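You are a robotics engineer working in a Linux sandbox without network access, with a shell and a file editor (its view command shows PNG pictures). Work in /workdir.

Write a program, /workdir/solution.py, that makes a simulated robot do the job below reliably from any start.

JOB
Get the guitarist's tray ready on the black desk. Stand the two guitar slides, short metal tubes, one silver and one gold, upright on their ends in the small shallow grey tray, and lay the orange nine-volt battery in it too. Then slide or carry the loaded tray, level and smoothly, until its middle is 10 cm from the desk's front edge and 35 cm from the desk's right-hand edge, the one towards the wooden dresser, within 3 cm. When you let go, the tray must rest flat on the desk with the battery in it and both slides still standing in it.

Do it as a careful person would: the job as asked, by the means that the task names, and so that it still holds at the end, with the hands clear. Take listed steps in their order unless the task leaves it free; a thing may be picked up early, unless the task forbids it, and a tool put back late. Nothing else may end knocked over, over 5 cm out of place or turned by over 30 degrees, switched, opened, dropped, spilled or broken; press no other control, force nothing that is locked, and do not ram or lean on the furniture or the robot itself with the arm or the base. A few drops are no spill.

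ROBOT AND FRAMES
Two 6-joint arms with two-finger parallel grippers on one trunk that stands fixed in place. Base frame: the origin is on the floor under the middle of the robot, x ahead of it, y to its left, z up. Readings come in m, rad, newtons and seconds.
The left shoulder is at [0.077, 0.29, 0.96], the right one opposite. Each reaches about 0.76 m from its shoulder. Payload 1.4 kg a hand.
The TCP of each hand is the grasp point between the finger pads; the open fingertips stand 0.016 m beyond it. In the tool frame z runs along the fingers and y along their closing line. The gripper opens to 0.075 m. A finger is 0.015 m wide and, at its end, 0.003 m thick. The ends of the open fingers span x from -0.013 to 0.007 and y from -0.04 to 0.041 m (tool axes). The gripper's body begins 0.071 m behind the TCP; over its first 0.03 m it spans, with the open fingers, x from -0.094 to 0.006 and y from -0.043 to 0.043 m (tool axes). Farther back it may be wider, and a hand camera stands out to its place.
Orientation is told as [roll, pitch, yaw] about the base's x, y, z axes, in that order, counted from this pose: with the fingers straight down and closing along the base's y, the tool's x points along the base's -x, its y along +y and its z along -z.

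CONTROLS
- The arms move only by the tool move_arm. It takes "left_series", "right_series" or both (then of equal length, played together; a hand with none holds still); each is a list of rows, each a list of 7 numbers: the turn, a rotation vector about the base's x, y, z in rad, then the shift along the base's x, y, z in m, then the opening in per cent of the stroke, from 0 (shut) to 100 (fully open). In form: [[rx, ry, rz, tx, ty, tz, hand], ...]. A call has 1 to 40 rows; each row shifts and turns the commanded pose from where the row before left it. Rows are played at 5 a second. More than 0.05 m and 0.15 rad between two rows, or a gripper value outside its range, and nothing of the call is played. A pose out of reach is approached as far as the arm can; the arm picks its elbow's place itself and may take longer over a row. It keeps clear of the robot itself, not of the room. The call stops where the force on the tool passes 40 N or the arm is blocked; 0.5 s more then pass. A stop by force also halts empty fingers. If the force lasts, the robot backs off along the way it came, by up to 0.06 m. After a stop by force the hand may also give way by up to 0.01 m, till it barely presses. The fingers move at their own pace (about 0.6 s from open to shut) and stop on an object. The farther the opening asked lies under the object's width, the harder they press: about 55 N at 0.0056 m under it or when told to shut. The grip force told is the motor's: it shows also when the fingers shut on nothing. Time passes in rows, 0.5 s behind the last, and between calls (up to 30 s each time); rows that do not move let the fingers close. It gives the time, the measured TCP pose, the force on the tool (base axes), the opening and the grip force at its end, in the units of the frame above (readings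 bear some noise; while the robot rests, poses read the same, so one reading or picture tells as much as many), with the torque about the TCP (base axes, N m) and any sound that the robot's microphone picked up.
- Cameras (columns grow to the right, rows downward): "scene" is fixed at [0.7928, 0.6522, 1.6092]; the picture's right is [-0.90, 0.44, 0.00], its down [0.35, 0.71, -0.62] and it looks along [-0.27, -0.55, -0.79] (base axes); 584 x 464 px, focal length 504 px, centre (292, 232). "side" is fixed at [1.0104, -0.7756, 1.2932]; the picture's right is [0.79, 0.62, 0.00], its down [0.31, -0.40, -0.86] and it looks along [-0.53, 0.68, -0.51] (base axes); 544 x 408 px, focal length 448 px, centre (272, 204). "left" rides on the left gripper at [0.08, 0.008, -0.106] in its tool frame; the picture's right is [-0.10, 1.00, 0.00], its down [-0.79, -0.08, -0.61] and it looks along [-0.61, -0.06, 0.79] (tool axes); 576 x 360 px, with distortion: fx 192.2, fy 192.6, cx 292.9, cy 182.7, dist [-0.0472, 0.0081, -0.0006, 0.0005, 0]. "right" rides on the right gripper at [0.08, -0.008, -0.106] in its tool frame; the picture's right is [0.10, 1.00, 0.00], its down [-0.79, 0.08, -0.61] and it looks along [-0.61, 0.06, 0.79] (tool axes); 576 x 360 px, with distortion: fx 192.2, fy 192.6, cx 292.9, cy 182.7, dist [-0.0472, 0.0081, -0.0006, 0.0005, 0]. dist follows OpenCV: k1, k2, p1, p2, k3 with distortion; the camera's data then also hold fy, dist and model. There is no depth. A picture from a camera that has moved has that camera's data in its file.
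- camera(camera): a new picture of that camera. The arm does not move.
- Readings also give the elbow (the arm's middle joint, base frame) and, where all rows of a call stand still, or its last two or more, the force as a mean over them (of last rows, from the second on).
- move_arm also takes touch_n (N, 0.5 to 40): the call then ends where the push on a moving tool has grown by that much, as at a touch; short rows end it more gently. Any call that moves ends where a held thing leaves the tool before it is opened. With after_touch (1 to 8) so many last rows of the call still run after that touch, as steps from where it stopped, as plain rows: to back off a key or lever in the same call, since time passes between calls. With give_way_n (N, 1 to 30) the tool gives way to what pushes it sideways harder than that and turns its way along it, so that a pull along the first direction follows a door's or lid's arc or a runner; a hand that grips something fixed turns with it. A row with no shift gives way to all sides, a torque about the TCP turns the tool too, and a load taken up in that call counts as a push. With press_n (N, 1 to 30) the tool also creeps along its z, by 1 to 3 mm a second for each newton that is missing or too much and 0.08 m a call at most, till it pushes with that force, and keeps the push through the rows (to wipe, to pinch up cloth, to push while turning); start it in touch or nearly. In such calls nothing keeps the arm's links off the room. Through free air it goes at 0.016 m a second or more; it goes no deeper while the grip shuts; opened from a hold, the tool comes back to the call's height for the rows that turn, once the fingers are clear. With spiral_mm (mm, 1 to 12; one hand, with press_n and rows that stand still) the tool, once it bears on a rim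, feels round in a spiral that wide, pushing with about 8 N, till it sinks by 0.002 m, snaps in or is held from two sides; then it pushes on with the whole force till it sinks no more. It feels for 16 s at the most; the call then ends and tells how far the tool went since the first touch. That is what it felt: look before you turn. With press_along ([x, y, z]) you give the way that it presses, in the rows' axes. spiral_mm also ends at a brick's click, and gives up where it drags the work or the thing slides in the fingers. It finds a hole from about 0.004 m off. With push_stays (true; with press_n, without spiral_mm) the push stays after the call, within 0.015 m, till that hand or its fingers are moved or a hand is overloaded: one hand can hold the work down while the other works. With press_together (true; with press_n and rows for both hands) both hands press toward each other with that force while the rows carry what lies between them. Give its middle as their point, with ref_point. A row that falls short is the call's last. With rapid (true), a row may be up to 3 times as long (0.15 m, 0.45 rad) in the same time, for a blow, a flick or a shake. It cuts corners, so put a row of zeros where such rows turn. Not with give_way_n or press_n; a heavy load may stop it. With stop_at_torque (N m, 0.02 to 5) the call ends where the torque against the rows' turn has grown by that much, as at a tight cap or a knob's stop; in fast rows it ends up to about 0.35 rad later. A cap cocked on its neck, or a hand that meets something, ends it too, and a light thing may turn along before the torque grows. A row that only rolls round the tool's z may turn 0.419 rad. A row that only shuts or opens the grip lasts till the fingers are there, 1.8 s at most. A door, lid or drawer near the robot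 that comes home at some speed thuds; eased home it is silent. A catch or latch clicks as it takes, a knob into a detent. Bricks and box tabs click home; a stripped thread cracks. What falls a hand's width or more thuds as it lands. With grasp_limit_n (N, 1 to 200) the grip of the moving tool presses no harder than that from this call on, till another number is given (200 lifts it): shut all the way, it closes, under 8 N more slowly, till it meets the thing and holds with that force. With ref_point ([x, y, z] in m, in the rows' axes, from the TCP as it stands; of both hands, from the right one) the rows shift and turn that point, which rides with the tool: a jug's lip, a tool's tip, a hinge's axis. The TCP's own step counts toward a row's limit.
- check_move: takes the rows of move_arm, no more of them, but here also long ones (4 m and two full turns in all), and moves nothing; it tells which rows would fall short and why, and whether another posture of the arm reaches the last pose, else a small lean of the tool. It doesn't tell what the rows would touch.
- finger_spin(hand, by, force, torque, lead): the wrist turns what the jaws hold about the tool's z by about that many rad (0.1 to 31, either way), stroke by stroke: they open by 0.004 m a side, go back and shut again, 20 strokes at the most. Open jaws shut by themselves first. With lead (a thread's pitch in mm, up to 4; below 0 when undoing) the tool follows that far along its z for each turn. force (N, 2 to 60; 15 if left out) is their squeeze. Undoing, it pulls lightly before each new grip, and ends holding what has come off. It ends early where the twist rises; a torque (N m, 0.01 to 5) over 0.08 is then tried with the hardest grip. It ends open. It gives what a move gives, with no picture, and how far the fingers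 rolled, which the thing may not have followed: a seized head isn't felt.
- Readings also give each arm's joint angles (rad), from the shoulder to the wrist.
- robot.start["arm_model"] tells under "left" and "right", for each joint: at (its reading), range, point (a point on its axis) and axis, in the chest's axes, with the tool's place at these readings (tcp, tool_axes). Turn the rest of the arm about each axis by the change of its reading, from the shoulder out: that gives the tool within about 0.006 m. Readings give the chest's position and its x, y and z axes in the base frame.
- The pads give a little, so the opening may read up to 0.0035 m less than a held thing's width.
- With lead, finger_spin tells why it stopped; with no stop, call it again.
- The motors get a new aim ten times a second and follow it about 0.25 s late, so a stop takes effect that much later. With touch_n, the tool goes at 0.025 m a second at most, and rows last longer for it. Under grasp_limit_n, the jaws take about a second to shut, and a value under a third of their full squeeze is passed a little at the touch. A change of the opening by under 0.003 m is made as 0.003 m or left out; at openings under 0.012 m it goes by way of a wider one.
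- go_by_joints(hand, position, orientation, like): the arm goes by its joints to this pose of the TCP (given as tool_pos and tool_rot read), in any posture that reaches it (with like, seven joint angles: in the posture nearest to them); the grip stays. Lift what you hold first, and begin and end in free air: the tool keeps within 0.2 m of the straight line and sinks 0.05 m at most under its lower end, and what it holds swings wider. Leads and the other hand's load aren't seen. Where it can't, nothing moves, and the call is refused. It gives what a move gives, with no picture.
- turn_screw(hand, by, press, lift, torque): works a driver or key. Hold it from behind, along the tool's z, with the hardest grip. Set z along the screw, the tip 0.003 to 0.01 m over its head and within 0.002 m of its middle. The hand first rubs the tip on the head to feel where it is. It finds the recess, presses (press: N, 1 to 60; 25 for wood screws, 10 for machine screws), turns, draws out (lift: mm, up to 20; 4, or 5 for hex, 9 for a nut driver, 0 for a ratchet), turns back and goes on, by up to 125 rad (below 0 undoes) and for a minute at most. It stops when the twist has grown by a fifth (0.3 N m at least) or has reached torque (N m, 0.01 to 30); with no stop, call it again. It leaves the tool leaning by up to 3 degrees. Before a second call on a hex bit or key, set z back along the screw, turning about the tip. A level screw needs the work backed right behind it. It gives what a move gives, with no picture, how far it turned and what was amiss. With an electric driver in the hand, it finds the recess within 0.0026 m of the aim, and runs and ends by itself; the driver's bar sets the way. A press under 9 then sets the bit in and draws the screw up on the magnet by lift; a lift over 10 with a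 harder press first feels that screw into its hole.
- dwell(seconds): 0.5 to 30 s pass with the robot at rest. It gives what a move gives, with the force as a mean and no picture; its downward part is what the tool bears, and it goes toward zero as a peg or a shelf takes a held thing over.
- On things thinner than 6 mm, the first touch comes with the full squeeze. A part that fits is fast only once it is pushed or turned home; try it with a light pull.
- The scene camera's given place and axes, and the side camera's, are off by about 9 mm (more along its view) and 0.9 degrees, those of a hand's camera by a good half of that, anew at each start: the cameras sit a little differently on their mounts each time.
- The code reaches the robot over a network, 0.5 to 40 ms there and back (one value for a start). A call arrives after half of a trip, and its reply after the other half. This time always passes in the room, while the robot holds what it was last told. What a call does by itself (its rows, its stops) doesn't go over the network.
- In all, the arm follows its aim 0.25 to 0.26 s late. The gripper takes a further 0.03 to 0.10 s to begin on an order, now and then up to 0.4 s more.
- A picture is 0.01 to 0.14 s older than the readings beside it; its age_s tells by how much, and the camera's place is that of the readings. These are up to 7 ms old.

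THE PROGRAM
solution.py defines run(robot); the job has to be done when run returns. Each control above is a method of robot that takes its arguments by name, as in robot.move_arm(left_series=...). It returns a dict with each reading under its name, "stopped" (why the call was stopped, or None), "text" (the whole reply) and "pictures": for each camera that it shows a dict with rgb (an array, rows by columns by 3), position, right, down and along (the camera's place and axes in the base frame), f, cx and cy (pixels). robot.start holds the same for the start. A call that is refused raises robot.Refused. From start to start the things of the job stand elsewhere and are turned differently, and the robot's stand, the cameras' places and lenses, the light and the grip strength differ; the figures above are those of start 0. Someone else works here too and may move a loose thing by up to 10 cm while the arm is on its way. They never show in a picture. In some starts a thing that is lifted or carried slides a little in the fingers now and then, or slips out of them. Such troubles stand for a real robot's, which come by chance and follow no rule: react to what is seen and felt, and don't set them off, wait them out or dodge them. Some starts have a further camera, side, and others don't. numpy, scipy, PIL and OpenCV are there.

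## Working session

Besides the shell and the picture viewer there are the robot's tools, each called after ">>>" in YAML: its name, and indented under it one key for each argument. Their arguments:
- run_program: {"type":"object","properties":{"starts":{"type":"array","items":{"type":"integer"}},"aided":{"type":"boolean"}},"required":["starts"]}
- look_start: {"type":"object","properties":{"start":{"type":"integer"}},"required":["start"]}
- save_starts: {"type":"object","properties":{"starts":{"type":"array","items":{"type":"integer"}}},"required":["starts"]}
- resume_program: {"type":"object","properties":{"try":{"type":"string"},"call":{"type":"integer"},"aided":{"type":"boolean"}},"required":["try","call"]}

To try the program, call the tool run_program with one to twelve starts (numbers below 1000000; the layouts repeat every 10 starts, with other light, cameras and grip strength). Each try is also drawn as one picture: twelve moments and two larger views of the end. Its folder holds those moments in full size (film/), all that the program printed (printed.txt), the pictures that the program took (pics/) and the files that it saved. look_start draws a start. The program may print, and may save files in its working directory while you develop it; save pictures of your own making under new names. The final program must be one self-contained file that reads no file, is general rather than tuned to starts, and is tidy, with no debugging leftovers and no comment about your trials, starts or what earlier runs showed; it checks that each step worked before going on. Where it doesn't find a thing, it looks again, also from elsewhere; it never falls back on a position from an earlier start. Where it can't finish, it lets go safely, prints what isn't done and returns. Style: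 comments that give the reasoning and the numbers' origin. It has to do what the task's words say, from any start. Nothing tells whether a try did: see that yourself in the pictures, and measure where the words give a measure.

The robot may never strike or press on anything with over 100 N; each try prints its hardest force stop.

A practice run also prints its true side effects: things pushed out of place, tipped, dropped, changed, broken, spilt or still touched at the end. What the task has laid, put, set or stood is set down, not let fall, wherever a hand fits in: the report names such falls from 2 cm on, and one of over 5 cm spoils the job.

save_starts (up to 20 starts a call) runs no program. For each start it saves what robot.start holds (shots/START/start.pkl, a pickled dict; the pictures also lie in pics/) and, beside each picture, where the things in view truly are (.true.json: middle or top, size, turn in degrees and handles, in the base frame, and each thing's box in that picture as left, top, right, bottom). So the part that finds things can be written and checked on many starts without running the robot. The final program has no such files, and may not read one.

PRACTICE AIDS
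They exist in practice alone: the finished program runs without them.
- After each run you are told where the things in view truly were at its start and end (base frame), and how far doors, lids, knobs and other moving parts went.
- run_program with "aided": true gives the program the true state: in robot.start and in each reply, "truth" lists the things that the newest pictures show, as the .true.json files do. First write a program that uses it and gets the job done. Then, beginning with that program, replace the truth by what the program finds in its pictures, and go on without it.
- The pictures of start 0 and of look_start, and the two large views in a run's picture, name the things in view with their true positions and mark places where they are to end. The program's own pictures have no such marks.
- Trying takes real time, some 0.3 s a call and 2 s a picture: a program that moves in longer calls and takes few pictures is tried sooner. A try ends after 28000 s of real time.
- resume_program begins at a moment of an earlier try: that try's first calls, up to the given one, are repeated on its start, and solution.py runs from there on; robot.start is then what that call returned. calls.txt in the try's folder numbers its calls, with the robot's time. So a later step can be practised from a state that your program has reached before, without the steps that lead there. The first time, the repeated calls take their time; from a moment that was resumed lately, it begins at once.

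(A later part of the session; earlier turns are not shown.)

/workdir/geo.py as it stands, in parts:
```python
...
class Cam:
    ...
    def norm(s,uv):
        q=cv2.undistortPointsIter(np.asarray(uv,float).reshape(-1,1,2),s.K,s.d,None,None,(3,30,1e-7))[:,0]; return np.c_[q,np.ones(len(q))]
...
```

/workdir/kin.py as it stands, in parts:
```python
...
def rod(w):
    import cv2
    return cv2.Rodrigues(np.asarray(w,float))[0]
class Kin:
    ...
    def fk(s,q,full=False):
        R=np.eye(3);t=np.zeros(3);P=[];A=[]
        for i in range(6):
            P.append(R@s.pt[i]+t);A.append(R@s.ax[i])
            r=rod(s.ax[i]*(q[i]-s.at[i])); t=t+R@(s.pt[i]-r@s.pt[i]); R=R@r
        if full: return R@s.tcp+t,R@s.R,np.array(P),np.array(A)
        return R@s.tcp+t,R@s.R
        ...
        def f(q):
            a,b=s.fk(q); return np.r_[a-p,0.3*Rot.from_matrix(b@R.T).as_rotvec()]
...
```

View /workdir/tmp/a.png

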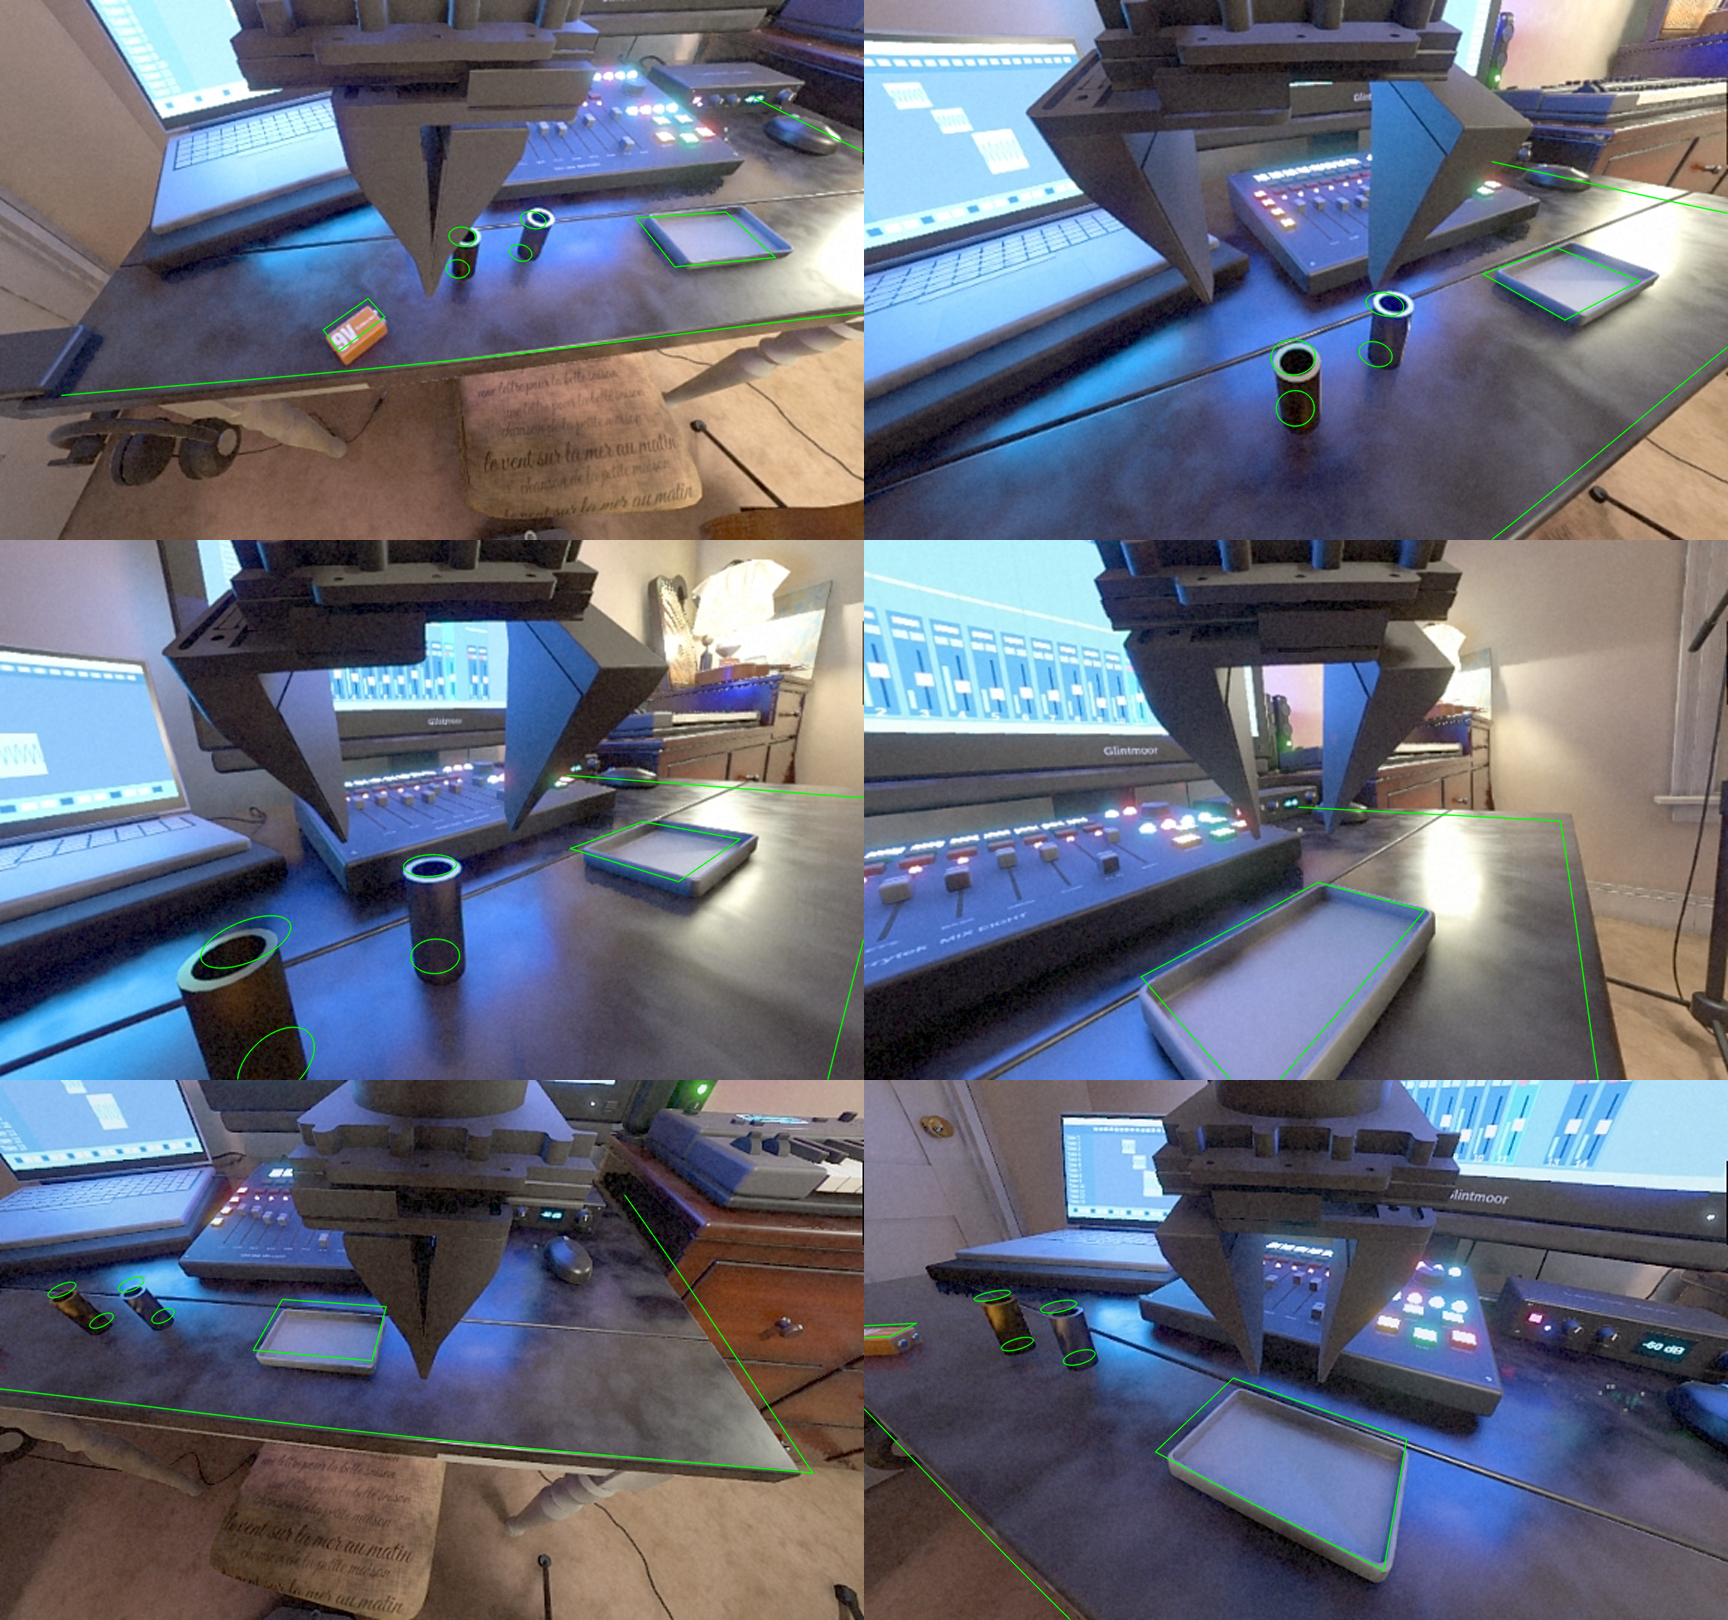

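```bash
cd /workdir; cat > ba.py <<'E'
import pickle,sys,time
from geo import *
from kin import *
run,st=sys.argv[1],sys.argv[2]
L=pickle.load(open(f'runs/{run}/log.pkl','rb')); S=pickle.load(open(f'shots/{st}/start.pkl','rb'))
C=[Cam(l[2]) for l in L]
sift=cv2.SIFT_create(800,contrastThreshold=0.02)
F=[]
for c in C:
    g=(255*(c.rgb.astype(np.float32).mean(2)/255)**.6).astype(np.uint8)
    m=np.full(g.shape,255,np.uint8); cv2.fillPoly(m,[np.array([[225,150],[360,140],[480,270],[450,360],[140,360],[120,270]])],0); m[:4]=m[-4:]=0; m[:,:4]=m[:,-4:]=0
    k,d=sift.detectAndCompute(g,m); d=np.sqrt(d/d.sum(1,keepdims=True))
    F.append((c.norm([x.pt for x in k]),d))
print([len(f[0]) for f in F])
bf=cv2.BFMatcher(); par={}
def find(a):
    while par.setdefault(a,a)!=a: a=par[a]
    return a
for i in range(len(C)):
    for j in range(i):
        m=np.array([(a.queryIdx,a.trainIdx) for a,b in bf.knnMatch(F[i][1],F[j][1],2) if a.distance<.75*b.distance])
        if len(m)<15: continue
        a,b=F[i][0][m[:,0]],F[j][0][m[:,1]]
        E,ok=cv2.findEssentialMat(a[:,:2],b[:,:2],np.eye(3),cv2.RANSAC,.999,1/192)
        ok=ok[:,0]>0
        if ok.sum()<15: continue
        for u,v in m[ok]: par[find((i,u))]=find((j,v))
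tr={}
for a in list(par): tr.setdefault(find(a),[]).append(a)
tr=[t for t in tr.values() if len(t)>=3 and len(set(i for i,_ in t))==len(t)]
I=np.array([i for t in tr for i,_ in t]); J=np.array([k for k,t in enumerate(tr) for _ in t]); U=np.array([F[i][0][u][:2] for t in tr for i,u in t])
print(len(tr),len(I),np.bincount(I))
pickle.dump((I,J,U),open(f'tmp/tr_{run}.pkl','wb'))
E
cat > ba2.py <<'E'
import pickle,sys,time
from geo import *
from kin import *
np.set_printoptions(suppress=True,linewidth=200,precision=2)
run,st=sys.argv[1],sys.argv[2]
L=pickle.load(open(f'runs/{run}/log.pkl','rb')); S=pickle.load(open(f'shots/{st}/start.pkl','rb'))
C=[Cam(l[2]) for l in L]; I,J,U=pickle.load(open(f'tmp/tr_{run}.pkl','rb')); n=len(C); m=J.max()+1
K={h:Kin(S,h) for h in('left','right')}
def solve(B,sig,iters=25):
    # B[i]: 6 x np linear map from parameters to (rotvec, shift) of camera i
    th=np.zeros(B.shape[2])
    first=np.zeros(m,int); first[J[::-1]]=np.arange(len(J))[::-1]
    A=np.array([C[i].t for i in I[first]]); Dir=np.array([C[i].R@np.r_[u,1] for i,u in zip(I[first],U[first])])
    X=A+0.5*Dir
    for it in range(iters):
        e=B@th; R=np.array([rod(e[i,:3])@C[i].R for i in range(n)]); t=np.array([C[i].t for i in range(n)])+e[:,3:]
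        d=X[J]-t[I]; q=np.einsum('nij,ni->nj',R[I],d); z=np.maximum(q[:,2],.02); r=(q[:,:2]/z[:,None]-U)*192
        P=np.zeros((len(I),2,3)); P[:,0,0]=P[:,1,1]=192/z; P[:,:,2]=-192*q[:,:2]/z[:,None]**2
        Jx=P@R[I].transpose(0,2,1); Jc=np.concatenate([np.cross(Jx,d[:,None,:]),-Jx],2)@B[I]
        s=max(.5,10*.7**it); w=1/(1+(r**2).sum(1)/s**2)/s**2
        V=np.zeros((m,3,3)); np.add.at(V,J,w[:,None,None]*Jx.transpose(0,2,1)@Jx); V+=np.eye(3)*(20 if it<5 else 1)
        W=np.zeros((m,3,len(th))); np.add.at(W,J,w[:,None,None]*Jx.transpose(0,2,1)@Jc)
        gx=np.zeros((m,3)); np.add.at(gx,J,w[:,None]*np.einsum('nij,ni->nj',Jx,r))
        Jf=(Jc*np.sqrt(w)[:,None,None]).reshape(-1,len(th)); H=Jf.T@Jf+np.diag(1/sig**2); g=Jf.T@(r*np.sqrt(w)[:,None]).ravel()+th/sig**2
        Vi=np.linalg.inv(V); Y=Vi@W
        Hs=H-W.reshape(-1,len(th)).T@Y.reshape(-1,len(th))
        dth=np.zeros_like(th) if it<3 else -np.linalg.solve(Hs,g-np.einsum('mij,mi->j',Y,gx))
        X-=np.einsum('mij,mj->mi',Vi,gx)+Y@dth; th+=dth
    rn=np.linalg.norm(r,axis=1); print('median',np.median(rn),'in1px',(rn<1).mean())
    return th,B@th,np.sqrt(np.diag(np.linalg.inv(Hs)))
def basis(free):
    B=np.zeros((n,6,2*15+6*n))
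    for i,l in enumerate(L):
        h=l[1]; o=15*(h=='right'); q=np.array(l[3][h+'_joint angles'])[[0,1,3,4,5,6]]
        p,R,P,A=K[h].fk(q,True)
        for j in range(6): B[i,:,o+j]=np.r_[A[j],np.cross(A[j],C[i].t-P[j])]
        B[i,:3,o+6:o+9]=R; B[i,3:,o+9:o+12]=R
        for k,j in enumerate((1,2,3)):
            tau=sum(ms*np.cross(c-P[j],[0,0,-9.8])@A[j] for jj,(ms,c) in enumerate([(0,P[0]),(1.2,(P[1]+P[2])/2),(1.,(P[2]+P[3])/2),(.4,P[4]),(1.0,(P[5]+p)/2)]) if jj>=j)
            B[i,:,o+12+k]=B[i,:,o+j]*tau
        B[i,:,30+6*i:36+6*i]=np.eye(6)
    sig=np.r_[np.tile([.02]*3+[.04]*3+[.01]*3+[.005]*3+[.005]*3,2),np.tile([free]*3+[free*.2]*3,n)]
    return B,sig
for free in (1e-6,.01):
    th,e,sd=solve(*basis(free))
    for o in (0,15): print('joints',np.degrees(th[o:o+6]),'+-',np.degrees(sd[o:o+6]),'rot',np.degrees(th[o+6:o+9]),'t',1e3*th[o+9:o+12],1e3*sd[o+9:o+12],'flex',np.degrees(th[o+12:o+15]))
for i in range(n): print(i,np.degrees(e[i,:3]),1e3*e[i,3:],'   own',np.degrees(th[30+6*i:33+6*i]),1e3*th[33+6*i:36+6*i])
pickle.dump(e,open(f'tmp/e_{run}.pkl','wb'))
E
time python3 ba.py 003_start6 6; time python3 ba2.py 003_start6 6
```

```text
[499, 498, 480, 433, 368, 438, 418, 401, 361, 411, 409, 411, 387, 411, 390, 379, 405, 430, 441, 443, 454, 423, 363, 386, 509, 494, 424]
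292 1015 [ 33  37  39  26  28  47  55  59  24  94 101  86  59  42  42  38  15   7
  16  16  16  21  19  18  28  25  24]
median 0.2566527321271169 in1px 0.8492610837438423
joints [ 0.01 -0.77  1.09 -0.75  1.95  0.13] +- [0.47 0.42 0.39 0.21 0.08 0.54] rot [ 0.24  0.19 -0.1 ] t [-2.82  2.88  9.51] [0.84 1.9  1.3 ] flex [ 0.07 -0.05  0.28]
joints [ 0.74  0.22 -0.04 -2.57  0.39 -0.09] +- [0.46 0.88 0.81 0.55 0.23 0.64] rot [ 0.18 -0.03 -0.06] t [ 0.51  1.36 -2.32] [4.27 4.1  3.99] flex [ 0.02  0.15 -0.05]
median 0.176887027702398 in1px 0.8748768472906404
joints [-0.14 -0.14  0.06 -0.07  1.55 -0.13] +- [0.64 0.93 0.93 0.96 0.63 0.65] rot [-0.01  0.17 -0.07] t [-4.74  2.38  4.14] [3.1  3.79 3.23] flex [ 0.05 -0.01  0.03]
joints [ 0.55 -0.01 -0.12 -1.29  0.21 -0.22] +- [0.6  1.05 1.05 1.16 0.75 0.98] rot [ 0.06 -0.1  -0.07] t [ 1.02  1.91 -1.31] [4.63 4.65 4.76] flex [ 0.01 -0.01  0.04]
0 [1.7  0.29 0.18] [ 4.56  4.89 -5.3 ]    own [ 0.14 -0.07  0.1 ] [-0.59 -0.06 -0.19]
1 [ 1.66 -0.19  0.11] [ 5.82  5.14 -5.89]    own [ 0.1  -0.19  0.01] [-0.03  0.4   0.19]
2 [ 1.47 -0.46  0.22] [ 6.1   5.09 -7.27]    own [-0.04 -0.16  0.12] [-0.34  0.59  0.06]
3 [ 1.48 -0.18  0.65] [ 8.03  2.41 -4.6 ]    own [-0.01  0.13  0.07] [ 0.22 -0.08 -0.38]
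4 [ 1.38 -0.36  0.92] [ 8.06  0.91 -2.29]    own [0.02 0.13 0.06] [-0.17  0.36  0.92]
5 [1.58 0.06 0.55] [ 7.85  2.58 -4.12]    own [ 0.02  0.06 -0.07] [ 0.49 -0.48  0.1 ]
6 [1.54 0.11 0.55] [ 8.12  4.1  -4.49]    own [-0.02  0.1  -0.08] [ 0.97  0.98 -0.25]
7 [1.48 0.08 0.48] [ 7.58  3.9  -4.74]    own [-0.07  0.07 -0.15] [ 0.61  0.7  -0.47]
8 [1.49 0.24 0.47] [ 6.37  3.09 -4.46]    own [-0.07  0.22 -0.15] [-0.37 -0.18 -0.13]
9 [ 1.29 -0.14  1.11] [ 7.7   1.38 -3.24]    own [-0.04 -0.03  0.04] [-0.05 -0.7  -0.99]
10 [ 1.28 -0.1   1.14] [ 7.53  1.52 -1.66]    own [-0.03 -0.01  0.03] [-0.05 -0.66  0.46]
11 [ 1.34 -0.13  1.12] [ 7.34  1.88 -1.36]    own [ 0.03 -0.05  0.02] [-0.05 -0.38  0.81]
12 [ 1.39 -0.06  1.15] [ 6.19  1.8  -1.88]    own [0.07 0.01 0.04] [-1.   -0.58  0.42]
13 [ 1.4  -0.34  1.22] [ 8.75  0.12 -3.5 ]    own [ 0.16 -0.01  0.01] [ 0.77  0.14 -0.18]
14 [ 1.32 -0.31  1.23] [ 7.3   0.17 -3.41]    own [0.07 0.02 0.03] [-0.38 -0.1   0.04]
15 [ 1.23 -0.33  1.22] [ 7.45  0.51 -3.25]    own [-0.02  0.    0.02] [-0.03  0.04  0.26]
16 [1.34 0.11 0.95] [ 6.81  4.18 -1.5 ]    own [ 0.01 -0.08 -0.04] [ 0.21 -0.11 -0.28]
17 [1.29 0.16 1.04] [ 6.34  4.46 -1.59]    own [-0.04 -0.06  0.04] [-0.02  0.15 -0.27]
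18 [-0.36 -1.45  1.  ] [ 3.85  3.23 -1.87]    own [0.08 0.02 0.16] [ 0.76 -0.   -0.68]
19 [-0.04 -1.56  0.73] [ 2.07  3.91 -1.12]    own [ 0.05 -0.04 -0.11] [-0.14 -0.23  0.23]
20 [ 0.36 -1.55  0.69] [ 0.57  5.43 -0.99]    own [ 0.1  -0.07 -0.14] [-0.49  0.44  0.31]
21 [ 0.23 -1.57  0.79] [ 1.3   5.86 -0.01]    own [ 0.03 -0.07  0.06] [0.17 0.36 0.49]
22 [ 0.1  -1.49  0.87] [ 1.42  5.15 -0.83]    own [-0.09  0.    0.15] [ 0.25 -0.41 -0.35]
23 [ 0.25 -1.4   0.8 ] [ 0.87  5.79 -0.68]    own [0.06 0.09 0.07] [-0.33  0.22 -0.17]
24 [ 0.78 -1.34  0.66] [-1.76  5.71  0.5 ]    own [0.17 0.03 0.06] [-0.48 -0.57  0.11]
25 [ 0.62 -1.41  0.37] [-0.87  6.77  0.1 ]    own [ 0.   -0.05 -0.22] [ 0.43  0.44 -0.31]
26 [ 0.28 -1.5   0.41] [-1.65  6.08  0.63]    own [-0.33 -0.14 -0.18] [-0.38 -0.28  0.26]
real	0m3.113s
user	0m3.738s
sys	0m0.239s

real	0m0.801s
user	0m1.446s
sys	0m0.068s
```

```bash
cd /workdir; cat > devlog.py <<'E'


# ---- development wrapper (not part of the final program) ----
import pickle as _pickle, time as _time
class _Spy:
    def __init__(s, robot):
        s._r = robot; s.start = robot.start; s.Refused = robot.Refused; s.log = []
    def __getattr__(s, name):
        def call(**k):
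            r = getattr(s._r, name)(**k); s.log.append((name, k, r)); return r
        return call
_run = run
def run(robot):
    spy = _Spy(robot); t = _time.process_time()
    try:
        _run(spy)
    finally:
        print('cpu', round(_time.process_time() - t, 1))
        _pickle.dump((dict(robot.start), spy.log), open('log.pkl', 'wb'))
E
cat > exp3.py <<'E'
import numpy as np
from scipy.spatial.transform import Rotation as Rot
R0=np.diag([-1.,1,-1])
def rot(rpy): return Rot.from_euler('xyz',rpy).as_matrix()@R0
def lean(yaw,tilt): return Rot.from_euler('yz',[-tilt,yaw]).as_matrix()@R0
def run(robot):
    cmd={h:[np.array(robot.start[h+'_tool_pos']),rot(robot.start[h+'_tool_rot'])] for h in('left','right')}
    def go(h,p,R,op=100,step=0.03,**k):
        p0,Ra=cmd[h]; p=np.array(p,float)
        d=p-p0; w=Rot.from_matrix(R@Ra.T).as_rotvec()
        n=int(max(1,np.ceil(np.linalg.norm(d)/step),np.ceil(np.linalg.norm(w)/0.12)))
        rows=[list(w/n)+list(d/n)+[op]]*n
        r=robot.move_arm(**{h+'_series':rows},**k); cmd[h]=[p,R]
        if r['stopped'] or np.linalg.norm(r[h+'_tool_pos']-p)>.015: print('go',h,np.round(p,3),'err',np.round(1000*(r[h+'_tool_pos']-p),1),r['stopped'],r['text'][:200])
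        return r
    def cam(h): robot.camera(camera=h)
    T=robot.start['truth']
    tray=np.array([t for t in T if t['name']=='cell tray'][0]['centre'])
    bat=np.array([t for t in T if t['name']=='nine volt battery'][0]['centre'])
    sl=[np.array(c) for c in sorted([t['centre'] for t in T if t['name']=='guitar slide'],key=lambda c:c[1])]
    D=np.radians
    def rad(h,p): return np.arctan2(p[1]-(.3 if h=='left' else -.3),p[0]-.06)
    def tl(h,p): return D(np.clip((np.hypot(p[1]-(.3 if h=='left' else -.3),p[0]-.06)-.47)*250+5,20,55))
    SURVEY=[(.38,.14,.95,-15,12),(.42,.04,.94,-30,30),(.48,.02,.89,-20,38),(.47,.10,.90,5,28),(.42,.16,.91,20,18),(.46,.24,.90,0,22),(.44,.30,.95,-20,35),(.38,.30,.92,0,15)]
    go('right',[0.33,-0.26,0.98],R0)
    for h,s in (('left',1),('right',-1)):
        for x,y,z,yaw,t in SURVEY: go(h,[x,s*y,z],lean(s*D(yaw),D(t))); cam(h)
        for o,zs in ((bat,(.83,)),(sl[1],(.85,)),(sl[0],(.88,.84)),(tray,(.85,.82))) if h=='left' else ((tray,(.85,.82)),(sl[0],(.85,))):
            R=lean(rad(h,o),tl(h,o))
            go(h,[o[0],o[1],.89],R,60)
            for z in zs: go(h,[o[0],o[1],z],R,60); cam(h)
            go(h,[o[0],o[1],.89],R,60)
        go(h,[0.36,s*0.28,0.96],lean(0,D(15)))
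E
cat exp3.py devlog.py > solution.py
```

```text
(no output)
```

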